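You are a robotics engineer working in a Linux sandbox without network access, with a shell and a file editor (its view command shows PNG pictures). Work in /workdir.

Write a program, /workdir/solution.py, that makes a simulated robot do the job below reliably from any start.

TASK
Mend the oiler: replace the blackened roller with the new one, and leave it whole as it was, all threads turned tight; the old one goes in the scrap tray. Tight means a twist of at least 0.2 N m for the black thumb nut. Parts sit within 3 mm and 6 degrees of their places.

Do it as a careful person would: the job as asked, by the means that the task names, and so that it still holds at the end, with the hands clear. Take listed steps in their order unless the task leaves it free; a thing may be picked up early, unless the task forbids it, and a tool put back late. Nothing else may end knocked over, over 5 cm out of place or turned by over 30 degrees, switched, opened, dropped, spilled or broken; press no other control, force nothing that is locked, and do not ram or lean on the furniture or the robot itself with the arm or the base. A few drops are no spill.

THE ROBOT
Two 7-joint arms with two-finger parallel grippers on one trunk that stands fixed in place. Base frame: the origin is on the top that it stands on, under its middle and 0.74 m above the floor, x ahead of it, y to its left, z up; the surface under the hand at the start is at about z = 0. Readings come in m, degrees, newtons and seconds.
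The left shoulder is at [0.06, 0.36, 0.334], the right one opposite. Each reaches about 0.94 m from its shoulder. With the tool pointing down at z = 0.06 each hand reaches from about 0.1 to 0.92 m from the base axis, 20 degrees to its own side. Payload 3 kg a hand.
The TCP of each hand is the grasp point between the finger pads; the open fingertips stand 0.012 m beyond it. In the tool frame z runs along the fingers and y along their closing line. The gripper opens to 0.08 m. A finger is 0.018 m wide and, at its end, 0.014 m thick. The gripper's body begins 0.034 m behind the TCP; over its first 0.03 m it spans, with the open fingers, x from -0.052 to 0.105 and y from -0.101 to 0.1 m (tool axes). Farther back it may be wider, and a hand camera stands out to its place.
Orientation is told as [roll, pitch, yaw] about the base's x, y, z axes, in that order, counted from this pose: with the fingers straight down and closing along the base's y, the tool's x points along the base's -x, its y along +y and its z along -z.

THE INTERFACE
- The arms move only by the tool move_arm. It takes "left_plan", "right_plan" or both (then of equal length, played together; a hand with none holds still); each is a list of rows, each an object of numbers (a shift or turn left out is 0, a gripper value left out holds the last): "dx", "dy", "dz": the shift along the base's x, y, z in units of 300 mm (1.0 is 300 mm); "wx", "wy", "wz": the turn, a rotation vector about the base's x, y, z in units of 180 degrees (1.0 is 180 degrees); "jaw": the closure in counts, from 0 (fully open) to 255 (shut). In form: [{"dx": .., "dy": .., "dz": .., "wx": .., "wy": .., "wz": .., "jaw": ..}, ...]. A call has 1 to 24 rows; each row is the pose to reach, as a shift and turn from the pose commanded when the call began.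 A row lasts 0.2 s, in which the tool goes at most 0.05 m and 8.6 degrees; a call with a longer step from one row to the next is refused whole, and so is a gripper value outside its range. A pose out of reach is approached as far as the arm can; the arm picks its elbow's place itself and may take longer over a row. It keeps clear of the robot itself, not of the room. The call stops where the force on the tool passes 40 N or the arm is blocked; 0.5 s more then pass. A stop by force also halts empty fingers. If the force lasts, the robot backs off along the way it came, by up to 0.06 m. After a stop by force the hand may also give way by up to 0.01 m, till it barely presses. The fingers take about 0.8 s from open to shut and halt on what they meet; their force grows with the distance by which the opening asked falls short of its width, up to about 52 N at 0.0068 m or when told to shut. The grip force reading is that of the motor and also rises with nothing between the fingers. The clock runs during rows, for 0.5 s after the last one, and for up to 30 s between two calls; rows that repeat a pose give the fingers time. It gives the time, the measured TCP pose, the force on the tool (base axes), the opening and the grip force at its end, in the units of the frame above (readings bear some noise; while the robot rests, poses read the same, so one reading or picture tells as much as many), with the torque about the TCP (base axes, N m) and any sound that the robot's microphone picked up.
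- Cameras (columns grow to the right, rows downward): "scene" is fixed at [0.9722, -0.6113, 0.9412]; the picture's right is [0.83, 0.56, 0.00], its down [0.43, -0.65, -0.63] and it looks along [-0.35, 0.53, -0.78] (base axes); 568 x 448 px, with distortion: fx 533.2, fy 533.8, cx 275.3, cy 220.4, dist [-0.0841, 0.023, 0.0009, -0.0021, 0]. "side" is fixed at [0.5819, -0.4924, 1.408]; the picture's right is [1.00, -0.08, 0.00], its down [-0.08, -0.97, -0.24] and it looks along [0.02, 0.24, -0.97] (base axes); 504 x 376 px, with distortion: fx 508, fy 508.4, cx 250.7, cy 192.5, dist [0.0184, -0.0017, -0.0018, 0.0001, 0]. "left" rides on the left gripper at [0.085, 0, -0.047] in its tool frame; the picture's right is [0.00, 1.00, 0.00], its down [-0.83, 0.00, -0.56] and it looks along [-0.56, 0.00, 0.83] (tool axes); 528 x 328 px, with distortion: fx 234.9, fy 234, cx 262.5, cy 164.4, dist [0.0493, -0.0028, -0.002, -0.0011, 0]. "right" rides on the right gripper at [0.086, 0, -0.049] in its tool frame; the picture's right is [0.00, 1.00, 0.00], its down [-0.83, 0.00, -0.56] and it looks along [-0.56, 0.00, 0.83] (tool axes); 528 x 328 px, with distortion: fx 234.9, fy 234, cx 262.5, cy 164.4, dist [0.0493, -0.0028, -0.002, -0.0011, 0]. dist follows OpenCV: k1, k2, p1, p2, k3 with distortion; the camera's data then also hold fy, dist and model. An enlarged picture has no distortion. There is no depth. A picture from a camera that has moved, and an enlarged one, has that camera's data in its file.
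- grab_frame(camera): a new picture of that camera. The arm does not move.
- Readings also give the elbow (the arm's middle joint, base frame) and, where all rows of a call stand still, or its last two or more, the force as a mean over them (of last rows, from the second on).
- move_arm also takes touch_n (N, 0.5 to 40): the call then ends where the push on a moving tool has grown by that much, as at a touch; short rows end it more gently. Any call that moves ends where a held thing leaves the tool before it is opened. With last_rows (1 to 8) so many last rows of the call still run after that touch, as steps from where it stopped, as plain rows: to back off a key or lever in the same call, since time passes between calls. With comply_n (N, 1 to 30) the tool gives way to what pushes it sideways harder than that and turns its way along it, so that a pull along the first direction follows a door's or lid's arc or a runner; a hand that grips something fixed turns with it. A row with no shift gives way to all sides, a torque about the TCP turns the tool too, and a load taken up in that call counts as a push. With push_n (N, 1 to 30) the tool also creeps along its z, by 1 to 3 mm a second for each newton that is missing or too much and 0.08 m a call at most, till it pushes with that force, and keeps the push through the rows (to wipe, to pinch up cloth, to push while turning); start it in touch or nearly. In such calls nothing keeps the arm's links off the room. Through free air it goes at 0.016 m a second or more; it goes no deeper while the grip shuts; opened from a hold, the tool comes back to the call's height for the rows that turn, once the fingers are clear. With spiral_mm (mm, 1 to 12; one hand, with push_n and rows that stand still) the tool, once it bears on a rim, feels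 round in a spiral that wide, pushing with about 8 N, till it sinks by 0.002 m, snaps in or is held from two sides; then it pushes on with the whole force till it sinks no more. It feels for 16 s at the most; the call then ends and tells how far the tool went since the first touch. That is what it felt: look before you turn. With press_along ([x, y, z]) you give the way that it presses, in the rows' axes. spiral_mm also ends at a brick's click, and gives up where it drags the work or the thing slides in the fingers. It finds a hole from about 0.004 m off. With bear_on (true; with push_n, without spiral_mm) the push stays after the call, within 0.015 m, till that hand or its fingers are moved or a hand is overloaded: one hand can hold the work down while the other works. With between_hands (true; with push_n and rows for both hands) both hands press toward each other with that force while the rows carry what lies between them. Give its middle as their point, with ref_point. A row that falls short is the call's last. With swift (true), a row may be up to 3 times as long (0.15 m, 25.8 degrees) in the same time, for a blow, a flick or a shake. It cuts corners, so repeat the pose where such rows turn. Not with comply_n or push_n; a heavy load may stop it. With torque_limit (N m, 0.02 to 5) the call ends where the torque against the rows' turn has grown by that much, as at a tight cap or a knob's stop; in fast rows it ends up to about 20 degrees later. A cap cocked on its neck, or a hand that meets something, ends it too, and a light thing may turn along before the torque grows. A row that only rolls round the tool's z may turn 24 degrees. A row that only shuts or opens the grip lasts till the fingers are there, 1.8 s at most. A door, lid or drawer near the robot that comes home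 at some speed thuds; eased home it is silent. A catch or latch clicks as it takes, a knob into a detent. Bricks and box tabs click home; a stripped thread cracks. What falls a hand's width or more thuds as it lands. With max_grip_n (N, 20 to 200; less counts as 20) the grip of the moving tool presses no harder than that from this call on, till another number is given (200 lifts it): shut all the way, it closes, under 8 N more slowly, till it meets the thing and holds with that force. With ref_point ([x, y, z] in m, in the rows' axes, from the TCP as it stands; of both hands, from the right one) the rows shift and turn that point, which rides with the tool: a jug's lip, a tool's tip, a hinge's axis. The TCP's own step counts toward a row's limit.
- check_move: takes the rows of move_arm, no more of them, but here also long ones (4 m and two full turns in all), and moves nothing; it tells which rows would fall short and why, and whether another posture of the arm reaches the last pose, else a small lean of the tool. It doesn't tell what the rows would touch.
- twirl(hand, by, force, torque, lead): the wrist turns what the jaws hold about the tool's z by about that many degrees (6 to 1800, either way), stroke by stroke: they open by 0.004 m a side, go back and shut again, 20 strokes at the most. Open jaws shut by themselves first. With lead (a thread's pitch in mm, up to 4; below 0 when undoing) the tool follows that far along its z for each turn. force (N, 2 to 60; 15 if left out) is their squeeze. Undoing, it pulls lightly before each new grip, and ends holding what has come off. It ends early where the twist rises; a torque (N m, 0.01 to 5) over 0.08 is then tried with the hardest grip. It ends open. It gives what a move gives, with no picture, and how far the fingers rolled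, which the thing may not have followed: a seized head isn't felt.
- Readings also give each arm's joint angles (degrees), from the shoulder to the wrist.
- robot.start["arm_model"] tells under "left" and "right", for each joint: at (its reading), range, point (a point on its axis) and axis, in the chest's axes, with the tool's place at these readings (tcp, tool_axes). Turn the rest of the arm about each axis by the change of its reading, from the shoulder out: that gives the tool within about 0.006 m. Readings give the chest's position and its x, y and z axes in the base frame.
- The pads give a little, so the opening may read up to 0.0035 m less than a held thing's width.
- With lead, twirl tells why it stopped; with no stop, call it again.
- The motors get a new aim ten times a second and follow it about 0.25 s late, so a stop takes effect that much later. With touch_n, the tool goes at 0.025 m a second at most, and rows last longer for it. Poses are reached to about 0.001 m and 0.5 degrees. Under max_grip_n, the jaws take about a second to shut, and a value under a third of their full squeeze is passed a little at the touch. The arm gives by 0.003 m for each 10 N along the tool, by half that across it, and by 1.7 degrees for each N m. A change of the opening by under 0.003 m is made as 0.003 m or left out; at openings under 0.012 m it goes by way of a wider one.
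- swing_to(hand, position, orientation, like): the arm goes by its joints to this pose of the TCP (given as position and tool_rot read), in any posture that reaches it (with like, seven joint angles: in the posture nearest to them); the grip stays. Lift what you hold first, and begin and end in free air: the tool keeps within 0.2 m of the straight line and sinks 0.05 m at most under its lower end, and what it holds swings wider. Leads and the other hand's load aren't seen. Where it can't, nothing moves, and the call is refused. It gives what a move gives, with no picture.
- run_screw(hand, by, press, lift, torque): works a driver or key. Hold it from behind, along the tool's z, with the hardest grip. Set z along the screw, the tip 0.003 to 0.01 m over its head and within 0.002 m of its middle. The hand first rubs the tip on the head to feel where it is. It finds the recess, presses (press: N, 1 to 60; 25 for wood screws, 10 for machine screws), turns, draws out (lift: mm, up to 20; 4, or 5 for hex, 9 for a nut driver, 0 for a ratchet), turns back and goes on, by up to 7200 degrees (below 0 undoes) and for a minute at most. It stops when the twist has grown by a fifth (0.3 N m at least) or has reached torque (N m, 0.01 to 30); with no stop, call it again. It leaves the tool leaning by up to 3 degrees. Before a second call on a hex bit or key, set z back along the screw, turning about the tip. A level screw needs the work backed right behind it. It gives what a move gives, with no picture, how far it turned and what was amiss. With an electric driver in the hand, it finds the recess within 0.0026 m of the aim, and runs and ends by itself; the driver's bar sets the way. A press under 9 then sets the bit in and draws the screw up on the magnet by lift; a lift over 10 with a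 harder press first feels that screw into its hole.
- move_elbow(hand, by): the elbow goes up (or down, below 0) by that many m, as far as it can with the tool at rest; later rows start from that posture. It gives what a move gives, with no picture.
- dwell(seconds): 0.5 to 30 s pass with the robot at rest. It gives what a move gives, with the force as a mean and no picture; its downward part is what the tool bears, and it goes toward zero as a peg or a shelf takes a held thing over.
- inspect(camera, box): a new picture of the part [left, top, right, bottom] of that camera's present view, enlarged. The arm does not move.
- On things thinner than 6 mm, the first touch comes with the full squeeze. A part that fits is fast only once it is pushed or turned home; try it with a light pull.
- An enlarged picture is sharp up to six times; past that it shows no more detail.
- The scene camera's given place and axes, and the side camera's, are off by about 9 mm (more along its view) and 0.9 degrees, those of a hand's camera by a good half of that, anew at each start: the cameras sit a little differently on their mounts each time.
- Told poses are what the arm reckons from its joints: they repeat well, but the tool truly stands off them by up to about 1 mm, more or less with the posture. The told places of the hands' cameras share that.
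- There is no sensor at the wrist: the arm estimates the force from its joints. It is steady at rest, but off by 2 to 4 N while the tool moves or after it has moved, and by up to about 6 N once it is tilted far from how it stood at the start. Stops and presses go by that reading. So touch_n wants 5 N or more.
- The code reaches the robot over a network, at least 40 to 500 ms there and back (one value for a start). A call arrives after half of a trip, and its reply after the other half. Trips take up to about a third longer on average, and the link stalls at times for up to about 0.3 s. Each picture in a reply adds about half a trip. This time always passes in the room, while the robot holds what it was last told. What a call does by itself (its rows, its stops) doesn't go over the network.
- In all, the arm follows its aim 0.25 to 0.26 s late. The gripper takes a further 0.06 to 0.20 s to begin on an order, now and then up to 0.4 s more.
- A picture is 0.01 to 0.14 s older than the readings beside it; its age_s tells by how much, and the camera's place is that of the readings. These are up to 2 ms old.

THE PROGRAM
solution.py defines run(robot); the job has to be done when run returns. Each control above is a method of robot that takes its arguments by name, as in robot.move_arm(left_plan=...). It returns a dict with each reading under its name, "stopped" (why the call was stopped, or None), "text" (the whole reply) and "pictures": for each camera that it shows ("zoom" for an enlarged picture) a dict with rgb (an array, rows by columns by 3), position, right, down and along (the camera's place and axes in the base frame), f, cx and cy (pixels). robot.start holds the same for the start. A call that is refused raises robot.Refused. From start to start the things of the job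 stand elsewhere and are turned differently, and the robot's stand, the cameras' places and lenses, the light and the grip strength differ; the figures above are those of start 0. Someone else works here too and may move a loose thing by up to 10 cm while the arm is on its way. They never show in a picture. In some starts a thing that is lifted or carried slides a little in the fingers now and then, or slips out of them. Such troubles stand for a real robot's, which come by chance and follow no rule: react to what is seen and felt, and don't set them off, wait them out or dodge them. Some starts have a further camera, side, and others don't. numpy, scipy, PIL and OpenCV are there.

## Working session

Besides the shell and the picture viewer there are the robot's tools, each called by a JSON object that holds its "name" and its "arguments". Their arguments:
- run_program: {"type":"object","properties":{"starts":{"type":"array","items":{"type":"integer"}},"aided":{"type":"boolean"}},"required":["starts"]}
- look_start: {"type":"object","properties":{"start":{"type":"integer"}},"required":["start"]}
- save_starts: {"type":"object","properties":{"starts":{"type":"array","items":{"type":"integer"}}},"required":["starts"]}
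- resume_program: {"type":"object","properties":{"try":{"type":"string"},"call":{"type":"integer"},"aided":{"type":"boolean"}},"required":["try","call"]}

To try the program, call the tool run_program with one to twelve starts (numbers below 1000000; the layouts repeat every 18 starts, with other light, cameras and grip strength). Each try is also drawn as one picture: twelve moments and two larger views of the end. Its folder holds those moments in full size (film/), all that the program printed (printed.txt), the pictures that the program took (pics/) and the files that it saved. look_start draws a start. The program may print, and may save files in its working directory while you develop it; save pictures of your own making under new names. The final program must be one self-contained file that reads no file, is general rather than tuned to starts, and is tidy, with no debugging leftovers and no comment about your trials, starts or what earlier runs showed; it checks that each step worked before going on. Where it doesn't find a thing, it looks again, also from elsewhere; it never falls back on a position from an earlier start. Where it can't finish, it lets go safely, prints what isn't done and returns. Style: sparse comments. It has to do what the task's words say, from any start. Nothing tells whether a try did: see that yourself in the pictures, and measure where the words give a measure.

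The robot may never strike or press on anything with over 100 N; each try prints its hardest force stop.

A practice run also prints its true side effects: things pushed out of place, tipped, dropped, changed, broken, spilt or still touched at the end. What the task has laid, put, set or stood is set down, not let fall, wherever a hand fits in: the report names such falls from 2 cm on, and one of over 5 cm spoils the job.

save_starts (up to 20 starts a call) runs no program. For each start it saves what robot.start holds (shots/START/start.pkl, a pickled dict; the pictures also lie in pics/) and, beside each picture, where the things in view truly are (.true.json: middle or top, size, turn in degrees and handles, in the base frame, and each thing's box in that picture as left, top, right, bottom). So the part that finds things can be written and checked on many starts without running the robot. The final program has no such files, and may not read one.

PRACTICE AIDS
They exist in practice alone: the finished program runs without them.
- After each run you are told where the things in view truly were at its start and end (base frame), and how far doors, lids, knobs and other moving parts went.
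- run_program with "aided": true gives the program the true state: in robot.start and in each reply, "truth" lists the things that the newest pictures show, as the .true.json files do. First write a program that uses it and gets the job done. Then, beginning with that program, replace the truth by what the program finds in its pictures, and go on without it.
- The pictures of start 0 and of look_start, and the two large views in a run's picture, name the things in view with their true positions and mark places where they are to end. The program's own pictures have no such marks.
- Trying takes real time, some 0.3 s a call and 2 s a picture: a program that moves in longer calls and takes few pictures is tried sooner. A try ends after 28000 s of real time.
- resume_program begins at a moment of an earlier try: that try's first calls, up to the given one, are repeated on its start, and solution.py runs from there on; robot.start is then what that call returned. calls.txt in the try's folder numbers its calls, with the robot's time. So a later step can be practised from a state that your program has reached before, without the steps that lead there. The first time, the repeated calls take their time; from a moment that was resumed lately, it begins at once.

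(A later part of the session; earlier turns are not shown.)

```bash
cd /workdir; wc -l src/*.py; cat build.sh; cat src/a_core.py src/b_parts.py
```

```text
  146 src/a_core.py
  118 src/b_parts.py
  243 src/c_view.py
   53 src/d_table.py
  172 src/e_arm.py
   54 src/e_grips.py
  606 src/f_job.py
 1392 total
#!/bin/bash
cd /workdir; cat src/[a-z]_*.py > solution.py; for f in "$@"; do cat dev/$f.py >> solution.py; done; python -m py_compile solution.py && wc -l solution.py
"""Mends the strip oiler: takes it apart, swaps the lower roller and builds it up again."""
from contextlib import suppress
from copy import copy
from dataclasses import dataclass, replace

import cv2
import numpy as np
from scipy.spatial import ConvexHull, KDTree
from scipy.spatial.transform import Rotation

CARRY = 0.165       # height of the TCP at which a held part clears the whole oiler
HIGH = 0.36         # height of the TCP at which the hand clears the leaflet
STEEPEST = 47       # degrees by which the hand may lean


class Mishap(Exception):
    """A step did not work, but may be tried again."""


class Failure(Exception):
    """The job cannot go on."""


# ---------------------------------------------------------------- geometry

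def frame(place=(0, 0, 0), yaw=0.0):
    pose = np.eye(4)
    pose[:3, :3] = Rotation.from_euler('z', yaw, degrees=True).as_matrix()
    pose[:len(place), 3] = place
    return pose


def motion(step):
    """Pose from a shift (m) and a rotation vector (rad)."""
    pose = frame(step[:3])
    pose[:3, :3] = Rotation.from_rotvec(step[3:]).as_matrix()
    return pose


def turned(roll=0.0, pitch=0.0, yaw=0.0):
    return frame(yaw=yaw) @ motion((0, 0, 0, 0, np.radians(pitch), 0)) @ motion((0, 0, 0, np.radians(roll), 0, 0))


def flattened(pose):
    return frame(pose[:2, 3], yaw_of(pose))


def lifted(pose, by):
    return frame((0, 0, by)) @ pose


def backed(pose, by):
    return pose @ frame((0, 0, by))


def at_height(pose, height):
    return lifted(pose, height - pose[2, 3])


def apply(pose, points):
    return np.asarray(points, float) @ pose[:3, :3].T + pose[:3, 3]


def yaw_of(pose):
    return np.degrees(np.arctan2(pose[1, 0], pose[0, 0]))


def tilt_of(pose):
    return np.degrees(np.arccos(np.clip(pose[2, 2], -1, 1)))


def wrap(angle, period=360):
    return (angle + period / 2) % period - period / 2


def lattice(*axes):
    return np.stack(np.meshgrid(*axes, indexing='ij'), -1).reshape(-1, len(axes))


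inverse = np.linalg.inv
norm = np.linalg.norm


class Solid:
    """The convex hull of some corners, with sample points along its edges."""

    def __init__(self, corners):
        hull = ConvexHull(corners)
        self.corners = hull.points
        self.planes = np.unique(hull.equations.round(7), axis=0)
        samples = []
        for i, k in np.ndindex(hull.neighbors.shape):
            sides = hull.equations[[i, hull.neighbors[i, k]]]
            bend = sides[0, :3] @ sides[1, :3]
            if i < hull.neighbors[i, k] and bend < 0.9999:
                a, b = hull.points[np.delete(hull.simplices[i], k)]
                count = int(np.ceil(norm(b - a) / 0.002))
                samples += [(*(a + (b - a) * (n + 0.5) / count), *(b - a) / norm(b - a), *sides.ravel(), bend)
                            for n in range(count)]
        samples = np.array(samples)
        self.samples, self.sides, self.sharp = samples[:, :6], samples[:, 6:14].reshape(-1, 2, 4), samples[:, 14] < 0.5

    def edges(self, eye):
        facing = self.sides @ np.r_[eye, 1] > 0
        return self.samples[facing.any(1) & (self.sharp | ~facing.all(1))]

    def hides(self, points, eye):
        rate = (eye - points) @ self.planes[:, :3].T + 1e-12
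        cross = -(points @ self.planes[:, :3].T + self.planes[:, 3] + 0.0002) / rate
        return np.where(rate < 0, cross, 0).max(1).clip(0) < np.where(rate > 0, cross, 1).min(1)


def box(x, y, z):
    """A box between two values along each axis; a single value is a half width."""
    return Solid(lattice(*[(-span, span) if np.isscalar(span) else span for span in (x, y, z)]))


def rod(radius, ends, chamfer=0.0, centre=(0, 0), axis=2):
    angles = np.linspace(0, 2 * np.pi, 36 if radius > 0.008 else 20, endpoint=False)
    circle = np.c_[np.cos(angles), np.sin(angles)]
    rings = {(ends[0], radius - chamfer), (ends[0] + chamfer, radius),
             (ends[1] - chamfer, radius), (ends[1], radius - chamfer)}
    return Solid(np.vstack([np.insert(centre + r * circle, axis, level, 1) for level, r in sorted(rings)]))


def corners(shape, pose=np.eye(4)):
    return apply(pose, np.vstack([solid.corners for solid in shape]))


def wires(shape, pose):
    return apply(pose, np.vstack([solid.samples[::3, :3] for solid in shape]))


def overlap(points, things):
    """How deep the points lie in the table or in any of the things, each a shape and a pose."""
    depths = [-(apply(inverse(pose), points) @ solid.planes[:, :3].T + solid.planes[:, 3]).max(1).min()
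              for shape, pose in things for solid in shape]
    return max(-points[:, 2].min(), *depths)


def contour(shape, eye, stride):
    """The points of a shape's edges that are seen from the eye, and their directions."""
    edges = np.vstack([solid.edges(eye) for solid in shape])[::stride]
    for solid in shape:
        edges = edges[~solid.hides(edges[:, :3], eye)]
    return edges[:, :3], edges[:, 3:]


# ---------------------------------------------------------------- the things of the job

@dataclass(eq=False)
class Part:
    """A loose thing; its origin is the middle of its underside, with x along its length."""
    name: str
    colour: tuple           # least and most log(R/G), log(B/G) and log(G), counted from the table's
    shape: list
    patch: tuple            # half length and half width of the coloured area seen from above
    middle: float           # height of that area
    width: float = 0.0      # between the fingers
    grasp: float = 0.0      # height of the TCP over the origin
    falls: tuple = ()       # the rolls, pitches and yaws with which it may lie after a fall
    rests: tuple = ()       # the pitches at which it can stand, each with the tilt from which it settles there
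    proof: float = 0.58     # the share of its edges that has to be seen where it lies after a fall
    pose: np.ndarray = None
    seat: np.ndarray = None
    lost: bool = False      # the pose is only a guess

    @property
    def long(self):
        return self.patch[0] > self.patch[1]

    @property
    def opening(self):
        return self.width + 0.012

    @property
    def seated(self):
        return self.pose is self.seat and not self.lost

    @property
    def on_table(self):
        return self.pose is not None and self.pose[2, 3] == 0 and self.pose[2, 2] > 0.9999 and not self.lost

    def place(self, pose):
        """Takes a measured pose, made exact where the part is in its seat or stands on the table."""
        if self.shape is ROLLER:
            spin = np.degrees(np.arctan2(pose[2, 1], pose[2, 2]))
            pose = pose @ frame((0, 0, 0.015)) @ turned(roll=-spin) @ frame((0, 0, -0.015))
        if self.pose is not None and pose[:3, 0] @ self.pose[:3, 0] < 0:
            pose = pose @ frame(yaw=180)
        if tilt_of(pose) < (12 if self.shape is NUT else 4):
            error = inverse(self.seat) @ pose
            if abs(pose[2, 3]) < 0.003:
                pose = flattened(pose)
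            elif norm(error[:3, 3]) < 0.004 and (self.shape is NUT or abs(error[1, 0]) < 0.07):
                pose = self.seat
            elif self.shape is NUT:
                pose = frame(apply(pose, (0, 0, self.middle)) - (0, 0, self.middle))
        self.pose, self.lost = pose, False


SHEEN = ((-0.08, -0.16, -1.3), (0.08, 0.15, 0.8))
WOOD = ((-0.055, -0.12, -1.3), (0.055, 0.09, 0.6))
WHITE = ((-0.24, 0.06, 0.0), (-0.02, 0.36, 2.0))
YELLOW = ((0.0, -2.0, -1.3), (0.45, -0.35, 2.0))
BRASS = ((0.0, -2.0, -1.8), (0.6, -0.25, 2.0))
RED = ((0.4, -0.5, -2.2), (1.6, 0.6, 1.0))
BLUE = ((-1.3, 0.48, -2.0), (-0.3, 1.5, 1.0))
STEEL = ((-0.3, 0.1, -0.9), (-0.04, 0.45, 2.0))
BLACK = ((-0.36, 0.14, -3.0), (-0.06, 0.6, 0.1))
SOOT = ((-0.2, -0.05, -3.0), (0.12, 0.4, -0.5))

STUDS = np.array([[-0.057, -0.018], [0.057, 0.018]])
STUD_TOP, POST_TOP, BASE_TOP, TRAY_FLOOR = 0.118, 0.092, 0.0095, 0.004
THREAD, LEAD, LOOSE = 0.006, 0.00075, 0.033     # a nut's whole travel, its travel in a stroke, an opening clear of it
BASE = [box(0.1, 0.036, (0, BASE_TOP))]
POSTS = [box((x, x + 0.013), (y, y + 0.0225), (BASE_TOP, POST_TOP))
         for x in (-0.0635, 0.0505) for y in (-0.028, 0.0055)]
FRAME = BASE + POSTS + [rod(0.003, (POST_TOP, STUD_TOP), centre=stud) for stud in STUDS]
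ROLLER = [rod(radius, ends, 0.001, (0, 0.015), axis=0)
          for radius, ends in ((0.015, (-0.048, 0.048)), (0.005, (0.0475, 0.072)), (0.005, (-0.072, -0.0475)))]
WICK = [box(0.0478, 0.0118, (0.005, 0.0148)), box(0.046, 0.01, (0, 0.005)),
        box((0.0478, 0.0658), 0.005, (0.005, 0.0148)), box((-0.0658, -0.0478), 0.005, (0.005, 0.0148))]
TRAY = [box(0.055, 0.018, (TRAY_FLOOR, TRAY_FLOOR + 0.0002)), box(0.099, 0.0535, (0.0288, 0.029))]


def bridge_shape(z=0.0):
    return [box(0.07, 0.028, (z, z + 0.008)), rod(0.012, (z + 0.013, z + 0.042), 0.001),
            rod(0.014, (z + 0.042, z + 0.046), 0.001)]


def nut_shape(z=0.0, centre=(0, 0)):
    return [rod(0.012, (z + 0.004, z + 0.014), centre=centre)]


BRIDGE = bridge_shape() + [rod(0.0034, (0.0078, 0.008), centre=stud) for stud in STUDS]
NUT = nut_shape() + [rod(0.007, (0, 0.004)), rod(0.0033, (0, 0.0002)), rod(0.0033, (0.0138, 0.014))]
WHOLE = BASE + POSTS + bridge_shape(POST_TOP) + nut_shape(0.1, STUDS[0]) + nut_shape(0.1, STUDS[1])


def roller(name, colour):
    return Part(name, colour, ROLLER, (0.048, 0.015), 0.018, 0.03, 0.018, ([0], range(-40, 41, 10), [0]), [(0, 15)])


def wick_bar():
    return Part('wick bar', RED, WICK, (0.056, 0.011), 0.009, 0.024, 0.014,
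                (range(0, 360, 45), range(-45, 46, 15), [0]), [(0, 15), (90, 0), (-90, 0)], 0.52)


def bridge():
    return Part('bridge', BRASS, BRIDGE, (0.014, 0.014), 0.03, 0.028, 0.032,
                (range(-120, 121, 20), range(-30, 31, 15), range(0, 180, 12)), [(0, 50)], 0.45)


def thumb_nut(which):
    return Part(f'{which} thumb nut', BLACK, NUT, (0.0115, 0.0115), 0.009, 0.024, 0.0145,
                ([0], range(0, 181, 45), range(0, 360, 60)), [(0, 30), (90, 20), (-90, 20)], 0.62)


def fingers(opening):
    """The fingers in the hand's frame: origin at the TCP, z up, and x the way that its camera looks."""
    profile = ((0.002, -0.013), (0.016, -0.013), (0.031, 0.025), (0.031, 0.04), (0.002, 0.04))
    return [Solid([(x, side * (opening / 2 + y), z) for x in (-0.0105, 0.0105) for y, z in profile])
            for side in (-1, 1)]
```

```bash
cd /workdir; cat src/c_view.py src/d_table.py
```

```text
# ---------------------------------------------------------------- pictures

class View:
    """A picture with its camera; the mount is the correction of the camera's told place."""

    def __init__(self, picture, mount=np.eye(4), wood=None):
        self.rgb = np.asarray(picture['rgb'], np.float32)
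        self.smooth = cv2.GaussianBlur(self.rgb, (0, 0), 0.7)
        self.told = frame(picture['position'])
        self.told[:3, :3] = np.array([picture['right'], picture['down'], picture['along']]).T
        self.mount = mount
        self.focal = np.array([picture['f'], picture.get('fy', picture['f'])])
        self.centre = np.array([picture['cx'], picture['cy']])
        self.dist = picture.get('dist', np.zeros(5))
        self.usable = np.zeros(self.rgb.shape[:2], np.uint8)
        self.usable[2:-2, 2:-2] = 1
        self.screens = []
        red, green, blue = np.moveaxis(np.log(self.smooth + 4), 2, 0)
        tint = np.dstack([red - green, blue - green, green])
        self.wood = np.median(tint[(red - blue > 0.17) & (red - blue < 0.7)], 0) if wood is None else wood
        self.tint = tint - self.wood
        wooden = self.coloured(SHEEN)[..., None]
        nearby = cv2.blur(np.dstack([self.tint * wooden, wooden]), (71, 71))
        self.tint -= nearby[..., :3] / (nearby[..., 3:] + 0.03)

    @property
    def pose(self):
        return self.told @ self.mount

    def project(self, points, nudge=np.eye(4)):
        local = apply(inverse(self.pose @ nudge), points)
        x, y = np.moveaxis(local[..., :2] / np.maximum(local[..., 2:], 1e-3), -1, 0).clip(-3, 3)
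        k1, k2, p1, p2 = self.dist[:4]
        r = x * x + y * y
        gain = 1 + k1 * r.clip(0, 2) + k2 * r.clip(0, 2) ** 2
        bent = np.stack([x * gain + 2 * p1 * x * y + p2 * (r + 2 * x * x),
                         y * gain + 2 * p2 * x * y + p1 * (r + 2 * y * y)], -1)
        return bent * self.focal + self.centre

    def coloured(self, colour):
        return ((self.tint > colour[0]) & (self.tint < colour[1])).all(2).astype(np.float32)

    def without(self, shape, pose, margin=1):
        """This view with whatever the shape covers left out."""
        view = copy(self)
        view.usable = self.usable.copy()
        for solid in shape:
            outline = cv2.convexHull(self.project(apply(pose, solid.corners)).astype(np.int32))
            cv2.fillConvexPoly(view.usable, outline, 0)
            cv2.polylines(view.usable, [outline], True, 0, margin)
        return view

    def behind(self, things):
        """This view with the knowledge that these things, each a shape and a pose, hide what is behind them."""
        view = copy(self)
        view.screens = [(solid, inverse(pose)) for shape, pose in things for solid in shape]
        return view

    @staticmethod
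    def sample(image, pixels, how=cv2.INTER_LINEAR):
        return cv2.remap(image, pixels.astype(np.float32), None, how)

    def shows(self, pixels):
        return self.sample(self.usable, pixels, cv2.INTER_NEAREST) > 0

    def sees(self, points):
        seen = self.shows(self.project(points)[None])[0]
        for solid, into in self.screens:
            seen &= ~solid.hides(apply(into, points), apply(into, self.pose[:3, 3]))
        return seen


class Probe:
    """The contrast of pictures across the edges of a shape, within some pixels of where they should be."""

    def __init__(self, views, shape, pose, reach, stride=1):
        self.steps = np.arange(-reach - 1, reach + 1.1, 0.5)
        self.lines, contrast = [], []
        for view in views:
            points, tangents = contour(shape, apply(inverse(pose), view.pose[:3, 3]), stride)
            keep = view.sees(apply(pose, points))
            keep[0] = True
            pixels = view.project(apply(pose, points[keep]))
            along = view.project(apply(pose, (points + 1e-4 * tangents)[keep])) - pixels
            along /= norm(along, axis=1)[:, None] + 1e-12
            across = along[:, ::-1] * [1, -1]
            line = pixels[:, None] + self.steps[:, None] * across[:, None]
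            colour = sum(view.sample(view.smooth, line + k * along[:, None]) for k in (-1.5, 0, 1.5)) / 3
            slope = norm(np.gradient(colour, 0.5, axis=1), axis=2) * 100 / (colour.mean(2) + 40)
            contrast.append(slope * view.shows(line))
            self.lines.append((view, points[keep], pixels, across))
        self.contrast = np.vstack(contrast)

    def shift(self, pose, nudge=np.eye(4)):
        return np.hstack([((view.project(apply(pose, points), nudge) - pixels) * across).sum(1)
                          for view, points, pixels, across in self.lines])

    def peaks(self):
        """Offset and weight of the best edge along each search line."""
        c = self.contrast
        left, middle, right = c[:, :-2], c[:, 1:-1], c[:, 2:]
        steps = self.steps[1:-1]
        merit = ((middle > left) & (middle >= right)) * middle / (middle + 8) * np.exp(-(steps / steps[-1]) ** 2)
        rows, best = np.arange(len(c)), merit.argmax(1)
        left, middle, right = left[rows, best], middle[rows, best], right[rows, best]
        offset = steps[best] + (0.25 * (left - right) / np.minimum(left - 2 * middle + right, -1e-6)).clip(-0.25, 0.25)
        return offset, (merit.max(1) > 0) * middle ** 2 / (middle ** 2 + 16)

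    def support(self):
        offset, weight = self.peaks()
        return float(np.mean(weight * np.exp(-offset ** 2 / 2))) if len(offset) >= 12 else 0.0


def derivative(function, spread):
    return np.array([function(step) - function(-step) for step in np.diag(spread) * 0.01]).T * 50


def solve(residual, weight, spread, scale):
    """Robust least squares; spread is the expected size of each unknown."""
    slope, start = derivative(residual, spread), residual(np.zeros(len(spread)))
    step = np.zeros(len(spread))
    for _ in range(8):
        trust = weight / (1 + ((start + slope @ step) / scale) ** 2)
        step = -np.linalg.solve(slope.T @ (slope * trust[:, None]) + np.eye(len(step)), slope.T @ (trust * start))
    return step * spread


def spread_of(shift, turn):
    return np.r_[np.broadcast_to(shift, 3), np.radians(np.broadcast_to(turn, 3))]


def search(views, shape, pose, spread, count):
    """Distinct poses within the spread at which the shape's edges meet the most contrast."""
    draws = np.random.default_rng(0).uniform(-1, 1, (2500, 6))
    probe = Probe(views, shape, pose, 40, len(views))
    slope = derivative(lambda step: probe.shift(pose @ motion(step)), spread)
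    blur = max(1.0, 0.08 * np.median(norm(slope, axis=1)))
    merit = cv2.GaussianBlur(probe.contrast / (probe.contrast + 8), (0, 1), 2 * blur)
    shifts = draws @ slope.T
    cells = (2 * (shifts - probe.steps[0])).round().astype(int).clip(0, len(probe.steps) - 1)
    merit = merit[np.arange(len(merit)), cells].mean(1)
    for _ in range(count):
        best = merit.argmax()
        merit[np.abs(shifts - shifts[best]).mean(1) < 1.5 * blur] = 0
        yield pose @ motion(draws[best] * spread)


def refine(views, shape, pose, spread, stride=1):
    pose = next(search(views, shape, pose, spread * 0.3, 1))
    for reach in (4, 2.5, 2):
        probe = Probe(views, shape, pose, reach, stride)
        offset, weight = probe.peaks()
        pose = pose @ motion(solve(lambda step: probe.shift(pose @ motion(step)) - offset, weight, spread, reach / 4))
    return pose, Probe(views, shape, pose, 2, stride).support()


def best_of(sightings):
    return max(sightings, key=lambda sighting: sighting[1], default=(None, 0))


def fit(views, shape, guess, spread, tries=3):
    """The pose of a shape near a guess, and the share of its edges that the pictures bear out."""
    starts = [guess, *search(views, shape, guess, spread, tries)]
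    return best_of(refine(views, shape, start, spread) for start in starts)


def patches(views, colour, patch, heights, centre, radius, count):
    """Places near the centre where a patch of that colour and size stands out, each with its score."""
    cell = max(0.002, radius / 160)
    steps = np.arange(-radius, radius, cell)
    points = lattice(centre[0] + steps, centre[1] + steps, [0]).reshape(len(steps), -1, 3)
    size = int((np.hypot(*patch[:2]) + 0.016) / cell)
    around = lattice(*[np.arange(-size, size + 1) * cell] * 2, [0]).reshape(2 * size + 1, -1, 3)
    kernels = {}
    for yaw in np.arange(0, 180, 7.5) if patch[0] > patch[1] else [0]:
        beyond = (np.abs(apply(frame(yaw=-yaw), around)[..., :2]) - patch[:2]).max(2)
        inside, ring = beyond < 0, (beyond > 0.004) & (beyond < 0.014)
        kernels[yaw] = inside / inside.sum() - ring / ring.sum()
    masks = [(2 * view.coloured(colour) - 1) * view.usable for view in views]
    best, where = np.zeros(points.shape[:2]), np.zeros((*points.shape[:2], 2))
    for height in heights:
        match = np.mean([view.sample(mask, view.project(points + (0, 0, height))) for view, mask in zip(views, masks)], 0)
        for yaw, kernel in kernels.items():
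            score = cv2.filter2D(match, -1, kernel, borderType=0) / 2
            where[score > best] = height, yaw
            best = np.maximum(best, score)
    for _ in range(count):
        at = np.unravel_index(best.argmax(), best.shape)
        if best[at] < 0.3 / np.sqrt(len(views)):
            return
        yield frame((*points[at][:2], where[at][0]), where[at][1]), best[at]
        best[norm(points - points[at], axis=2) < 1.5 * patch[0]] = 0


def find(view, part, centre, radius):
    """Sightings of a long part that stands upright on the table, as (pose, quality)."""
    for place, score in patches([view], part.colour, part.patch, [part.middle], centre, radius, 3):
        pose, support = fit([view], part.shape, at_height(place, 0), spread_of((0.008, 0.008, 0.001), (0, 0, 8)), 2)
        yield pose, np.sqrt(support * score)


def likely_poses(views, part, place, count=30):
    """The ways for a fallen part to lie at a patch of its colour that agree best with the colours round it."""
    points = np.vstack([0.8 * solid.samples[::5, :3] + 0.2 * solid.corners.mean(0) for solid in part.shape])
    shifts = np.arange(-0.036, 0.037, 0.006) if part.long else [0]
    poses = np.array([[place @ turned(*angles) @ frame((shift, 0, -part.middle)) for shift in shifts]
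                      for angles in lattice(*part.falls)])
    points = np.array([apply(pose, points) for pose in poses.reshape(-1, 4, 4)])
    score = -10.0 * (points[..., 2].min(1) < -0.01)
    for view in views:
        mask = np.maximum(view.coloured(part.colour), view.coloured(STEEL) * (part.shape is BRIDGE))
        score = score + view.sample(cv2.GaussianBlur(mask, (0, 0), 1.5), view.project(points)).mean(1)
    score = score.reshape(poses.shape[:2])
    return [poses[k, score[k].argmax()] for k in np.argsort(-score.max(1))[:count]]


def identify(views, part, guesses, things):
    """The pose near one of the guesses that the pictures bear out best without its lying inside other things."""
    sightings = [fit(views, part.shape, guess, spread_of((0.006, 0.005, 0.006), (15, 10, 10)), 1) for guess in guesses]
    return best_of((pose, support - 60 * max(overlap(corners(part.shape, pose), things) - 0.0015, 0))
                   for pose, support in sightings)


def calibrate(views, shape, guesses):
    """Joint fit of a standing shape's pose and the mount of the hand camera that saw it."""
    pose, mount = frame(guesses[0][:2, 3], yaw_of(guesses[0])), views[0].mount
    spread = np.r_[spread_of((0.02, 0.02, 0), (0, 0, 5)), spread_of(0.01, 2)]
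    for reach in (2, 3, 3, 2, 2):
        probes = [Probe([view], shape, guess, reach) for view, guess in zip(views, guesses)]
        offset, weight = np.hstack([probe.peaks() for probe in probes])

        def residual(step):
            moved, nudge = pose @ motion(step[:6]), motion(step[6:])
            return np.hstack([probe.shift(moved, nudge) for probe in probes]) - offset

        step = solve(residual, weight, spread, reach / 3)
        pose, mount = pose @ motion(step[:6]), mount @ motion(step[6:])
        guesses = [pose] * len(views)
        for view in views:
            view.mount = mount
    return pose, mount, np.median([Probe([view], shape, pose, 2).support() for view in views])


class Table:
    """A map of how high the things on the table may stand; what has not been seen counts as cluttered."""
    CELL, CLUTTER, TALL = 0.0025, 0.033, 0.3

    def __init__(self, centre):
        steps = np.arange(-0.55, 0.55, self.CELL)
        self.points = lattice(centre[0] + steps, centre[1] + steps, [0]).reshape(len(steps), -1, 3)
        self.height = np.full(self.points.shape[:2], self.CLUTTER)

    def blobs(self, mask, area):
        _, labels, stats, _ = cv2.connectedComponentsWithStats(mask.astype(np.uint8))
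        return mask & (stats[:, cv2.CC_STAT_AREA] * self.CELL ** 2 > area)[labels]

    def update(self, view, overview=False):
        """Enters what a view shows; only an overview tells what is tall, that is, large and white."""
        pixels = view.project(self.points)
        eye = view.pose[:3, 3]
        seen = view.shows(pixels) & (norm(self.points[..., :2] - eye[:2], axis=2) < 1.5 * eye[2])
        seen = (cv2.erode(seen.astype(np.uint8), np.ones((3, 3))) > 0) & (overview | (self.height < self.TALL))
        tint = cv2.GaussianBlur(view.sample(view.tint, pixels), (0, 0), 0.8)
        edged = np.hypot(*np.gradient(tint[..., 2])) > 0.12
        cluttered = self.blobs(seen & (edged | ((tint < WOOD[0]) | (tint > WOOD[1])).any(2)), 1.5e-4)
        self.height[seen & ~cluttered] = 0
        self.height[cluttered] = np.maximum(self.height[cluttered], self.CLUTTER)
        if overview:
            white = (cluttered & (tint[..., 2] > 0.38) & (tint[..., 0] < 0.02)).astype(np.uint8)
            tall = self.blobs(cv2.morphologyEx(white, cv2.MORPH_CLOSE, np.ones((5, 5))) > 0, 0.015)
            for outline in cv2.findContours(tall.astype(np.uint8), cv2.RETR_EXTERNAL, cv2.CHAIN_APPROX_SIMPLE)[0]:
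                cv2.fillConvexPoly(self.height, cv2.convexHull(outline), self.TALL)

    def distance_to_tall(self, places):
        tall = self.points[::2, ::2][self.height[::2, ::2] == self.TALL]
        return KDTree(np.vstack([tall, (9, 9, 0)])[:, :2]).query(np.asarray(places)[:, :2])[0]

    def tops(self):
        _, labels = cv2.connectedComponents((self.height == 0).astype(np.uint8))
        bare = labels == 1 + np.bincount(labels.ravel(), minlength=2)[1:].argmax()
        return np.dstack([self.points[..., :2], np.maximum(self.height, self.CLUTTER)])[::2, ::2][~bare[::2, ::2]]


def blue_places(pictures):
    """The places on the table that look bluest in these pictures."""
    points = lattice(np.arange(0.2, 0.9, 0.005), np.arange(-0.5, 0.5, 0.005), [0.02]).reshape(140, -1, 3)
    blue = 0
    for view in map(View, pictures):
        pixels = view.project(points)
        blue = blue + cv2.GaussianBlur(view.sample(view.coloured(BLUE), pixels) * view.shows(pixels), (0, 0), 8)
    while blue.max() > 0.03:
        place = points[np.unravel_index(blue.argmax(), blue.shape)]
        yield place[:2]
        blue[norm(points - place, axis=2) < 0.2] = 0
```

```bash
cd /workdir; cat src/e_arm.py src/e_grips.py
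```

```text
# ---------------------------------------------------------------- the arm

def hand_blocks(opening):
    """The hand as blocks that reach from x0 to x1, from y0 to y1 on either side, and upward from z0."""
    pad = opening / 2
    return ((-0.01, 0.01, pad, pad + 0.015, -0.012), (-0.01, 0.01, pad, pad + 0.022, 0.003),
            (-0.011, 0.011, pad, pad + 0.028, 0.016), (-0.021, 0.021, -1, 0.102, 0.034),
            (-0.031, 0.031, -1, 0.102, 0.045), (0.03, 0.053, -1, 0.017, 0.045),
            (-0.111, -0.075, -1, 0.013, 0.042), (-0.085, -0.03, -1, 0.006, 0.068), (-0.08, 0.08, -1, 0.08, 0.11))


def clearance(hand, opening, tops):
    """How far the hand at this pose stays from things of which the tops are given."""
    x, y, z = apply(inverse(hand), tops).T
    y = np.abs(y)
    return min(np.max([x0 - x, x - x1, y0 - y, y - y1, z0 - z], 0).min(initial=1)
               for x0, x1, y0, y1, z0 in hand_blocks(opening))


def underside(hand):
    """The height of the lowest point of the hand at this pose."""
    along, across, up, height = hand[2]
    return height + min(min(x0 * along, x1 * along) - y1 * abs(across) + z0 * up
                        for x0, x1, _, y1, z0 in hand_blocks(0.036))


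class Arm:
    def __init__(self, robot, side):
        self.robot, self.side, self.reading = robot, side, robot.start
        self.sign = 1 if side == 'left' else -1
        self.shoulder = np.array([0.06, 0.36 * self.sign, 0.334])
        self.load = None        # the width of what the fingers should be holding

    @property
    def pose(self):
        pose = frame(self.reading[self.side + '_position'])
        pose[:3, :3] = Rotation.from_euler('xyz', self.reading[self.side + '_tool_rot'], degrees=True).as_matrix()
        return pose

    @property
    def height(self):
        return self.pose[2, 3]

    @property
    def opening(self):
        return self.reading[self.side + '_opening']

    @property
    def force(self):
        return norm(self.reading[self.side + '_ft_force'])

    @property
    def torque(self):
        return self.reading[self.side + '_ft_torque'][2]

    @property
    def slipped(self):
        return self.load is not None and self.opening < self.load - 0.006

    def bearing(self, place):
        return np.degrees(np.arctan2(place[1] - self.shoulder[1], place[0] - self.shoulder[0]))

    def twist(self, hand):
        """How far the last joint stands from the middle of its range, counter-clockwise from above."""
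        return wrap(yaw_of(hand) - self.bearing(hand[:2, 3]) + 45 * self.sign)

    def twisted(self, place, twist):
        return frame(place, self.bearing(place) - 45 * self.sign + twist)

    def slack(self, hand):
        """By how much the pose lies within the arm's reach."""
        up = hand[:3, 2]
        wrist = hand[:3, 3] + 0.21 * up - self.shoulder
        outward = wrist - (wrist @ up) * up
        wrist -= 0.088 * outward / norm(outward)
        span = norm(wrist)
        forearm = np.arccos(min((span ** 2 + 0.0475) / (0.786 * span), 1)) - np.arcsin(wrist[2] / span)
        bend = np.degrees(np.arctan2(up[2], -up[:2] @ wrist[:2] / norm(wrist[:2])) - forearm) - 12
        return min(0.712 - span, span - 0.205, (150 - abs(self.twist(hand))) / 1000, (bend + 30) / 1000)

    def play(self, rows, **options):
        try:
            self.reading = self.robot.move_arm(**{self.side + '_plan': rows}, **options)
        except self.robot.Refused as refusal:
            raise Mishap(refusal) from None
        if self.slipped:
            raise Mishap('the part slipped out of the fingers')
        if self.reading['stopped'] and not options:
            raise Mishap(self.reading['stopped'])

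    @staticmethod
    def row(shift=(0, 0, 0), turn=(0, 0, 0)):
        return dict(zip(('dx', 'dy', 'dz', 'wx', 'wy', 'wz'), np.r_[np.divide(shift, 0.3), np.divide(turn, 180)].tolist()))

    @staticmethod
    def jaw(opening):
        return {'jaw': int(np.clip(round(255 * (1 - opening / 0.08)), 0, 255))}

    def path(self, goal, pace=0.035):
        """Poses along an arc round the shoulder, turning the way that the last joint allows."""
        start = self.pose
        ends = np.array([(self.bearing(p[:2, 3]), norm(p[:2, 3] - self.shoulder[:2]), p[2, 3]) for p in (start, goal)])
        sweep, outward, rise = ends[1] - ends[0]
        turn = self.twist(goal) - self.twist(start) + sweep
        lean = Rotation.from_matrix((inverse(frame(yaw=turn) @ start) @ goal)[:3, :3]).as_rotvec()
        length = norm([np.radians(sweep) * ends[:, 1].max(), outward, rise])
        count = int(max(length / pace, (abs(turn) + np.degrees(norm(lean))) / 8.3)) + 1
        path = []
        for share in np.linspace(0, 1, count + 1):
            bearing, radius, height = ends[0] + share * (ends[1] - ends[0])
            pose = frame(yaw=share * turn) @ start @ motion(np.r_[0, 0, 0, share * lean])
            pose[:3, 3] = apply(frame(self.shoulder[:2], bearing), (radius, 0, height))
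            path.append(pose)
        return path

    def go(self, goal, pace=0.035):
        path = self.path(goal, pace)
        for first in range(0, len(path) - 1, 20):
            origin, *poses = path[first:first + 21]
            rows = [self.row(p[:3, 3] - origin[:3, 3],
                             Rotation.from_matrix(p[:3, :3] @ origin[:3, :3].T).as_rotvec(degrees=True)) for p in poses]
            self.play(rows + rows[-1:])

    def settle(self, goal):
        """Corrects the hand's pose; tells whether it came near the goal."""
        for slack in (1, 1.5, 2):
            error = inverse(self.pose) @ goal
            if norm(error[:2, 3]) < 0.0003 * slack and abs(yaw_of(error)) < 0.2 * slack and tilt_of(error) < 0.4 * slack:
                if abs(error[2, 3]) < 0.001:
                    break
            self.go(goal)
        return norm(self.pose[:3, 3] - goal[:3, 3]) < 0.004

    def rise(self, height=CARRY):
        if self.height < height - 0.005:
            self.go(at_height(self.pose, height), 0.02)

    def lower(self, height, beyond=0.0, up=(0, 0, 1)):
        """Goes down along a line, slowly at last; tells whether the hand got to that height before it met something."""
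        way = -np.divide(up, up[2])
        for _ in range(4):
            before = self.height
            drop = before - height + beyond
            depths = np.r_[np.arange(0.005, drop - 0.006, 0.005), drop - np.array([0.006, 0.004, 0.002, 0.001, 0, 0])]
            self.play([self.row(way * depth) for depth in depths[depths > 0][:24]] or [self.row()], touch_n=7)
            if self.height < height + 0.004 - beyond or self.height > before - 0.002 or self.force > 9:
                break
        return self.height < height + 0.004

    def feel_in(self):
        """Feels for the hole with what bears on its rim."""
        self.play([self.row()] * 3, push_n=8, spiral_mm=3)

    def grip(self, opening):
        self.play([self.jaw(opening)])

    def spin(self, opening, angle, rise=0.0, step=23.0):
        """Sets the fingers, then rolls the hand."""
        count = int(abs(angle) / step) + 1
        rows = [self.row((0, 0, rise * k / count), (0, 0, angle * k / count)) for k in range(1, count + 1)]
        self.play([self.jaw(opening)] + rows)

    def resistance(self, opening):
        """The mean torque that the hand meets in short clockwise turns."""
        self.grip(opening)
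        torques = []
        for _ in range(10):
            self.play([self.row(turn=(0, 0, -3.5)), self.row(turn=(0, 0, -7))])
            torques.append(self.torque)
        return np.mean(torques)


# ---------------------------------------------------------------- ways to hold a part

def plain_grasps(part):
    top = (0, 0, part.grasp)
    if part.shape is NUT:
        return [(frame(top, yaw), 0) for yaw in range(0, 360, 30)]
    if part.shape is BRIDGE:
        return [(frame(top, yaw), 0 if yaw % 180 == 90 else 0.02) for yaw in range(0, 360, 45)]
    return [(frame(top, yaw) @ frame((-shift, 0, 0)), 0.03 * abs(shift - 0.008))
            for yaw in (0, 180) for shift in np.arange(-0.036, 0.037, 0.004)]


def leaning_grasps(part):
    if part.long:
        ways = lattice(np.arange(-0.04, 0.041, 0.01), (0, 90), (0, 180))
    else:
        uphill = np.degrees(np.arctan2(part.pose[2, 1], part.pose[2, 0]))
        ways = lattice([0], [0], uphill + np.arange(0, 360, 15 if part.on_table else 30))
    floor = corners(part.shape, part.pose)[:, 2].min()
    for shift, roll, yaw in ways:
        for lean in range(-180, 180, 5):
            hand = part.pose @ frame((shift, 0, part.middle)) @ turned(roll, 0, yaw) @ turned(pitch=lean)
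            if abs(hand[2, 1]) < 0.3 and tilt_of(hand) < STEEPEST:
                lift = max(floor + 0.002 - underside(hand), 0)
                grasp = inverse(part.pose) @ lifted(hand, lift)
                if lift < 0.015:
                    yield grasp, (laying(part, inverse(grasp))[1] + 0.03 * abs(shift) + 0.01 * abs(hand[2, 1])
                                  + 0.2 * lift + min(abs(lean), 30) / 10000 + 0.005 * part.on_table)


def grasps(part):
    """The ways to take a part, as the hand's pose in the part's frame, each with its cost, cheapest first."""
    options = plain_grasps(part) if part.seated or part.on_table else []
    return sorted(options + ([] if part.seated else list(leaning_grasps(part))), key=lambda option: option[1])


def laying(part, hold):
    """The hand's pose over the origin that sets a part held like this down as upright as may be, and its cost."""
    if part.shape is NUT:
        hold = hold @ frame(yaw=np.degrees(np.arctan2(-hold[1, 0], hold[1, 1])))
    points = corners(part.shape, hold)
    for pitch, give in part.rests:
        exact = turned(pitch=pitch) @ inverse(hold)
        axis = np.cross(exact[:3, 2], (0, 0, 1))
        for tilt in range(0, give + 1, 5):
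            hand = at_height(motion(np.r_[0, 0, 0, axis * np.radians(tilt) / (norm(axis) + 1e-9)]) @ exact, 0)
            touch = -apply(hand, points)[:, 2].min()
            drop = max(-underside(hand) - touch, 0)
            if tilt_of(hand) < STEEPEST and drop < 0.005:
                hand = inverse(flattened(hand)) @ at_height(hand, touch + drop)
                return hand, 0.008 * (pitch != 0) + tilt / 10000 + 0.5 * drop
    return frame((0, 0, max(-points[:, 2].min(), 0.013))), 0.02
```

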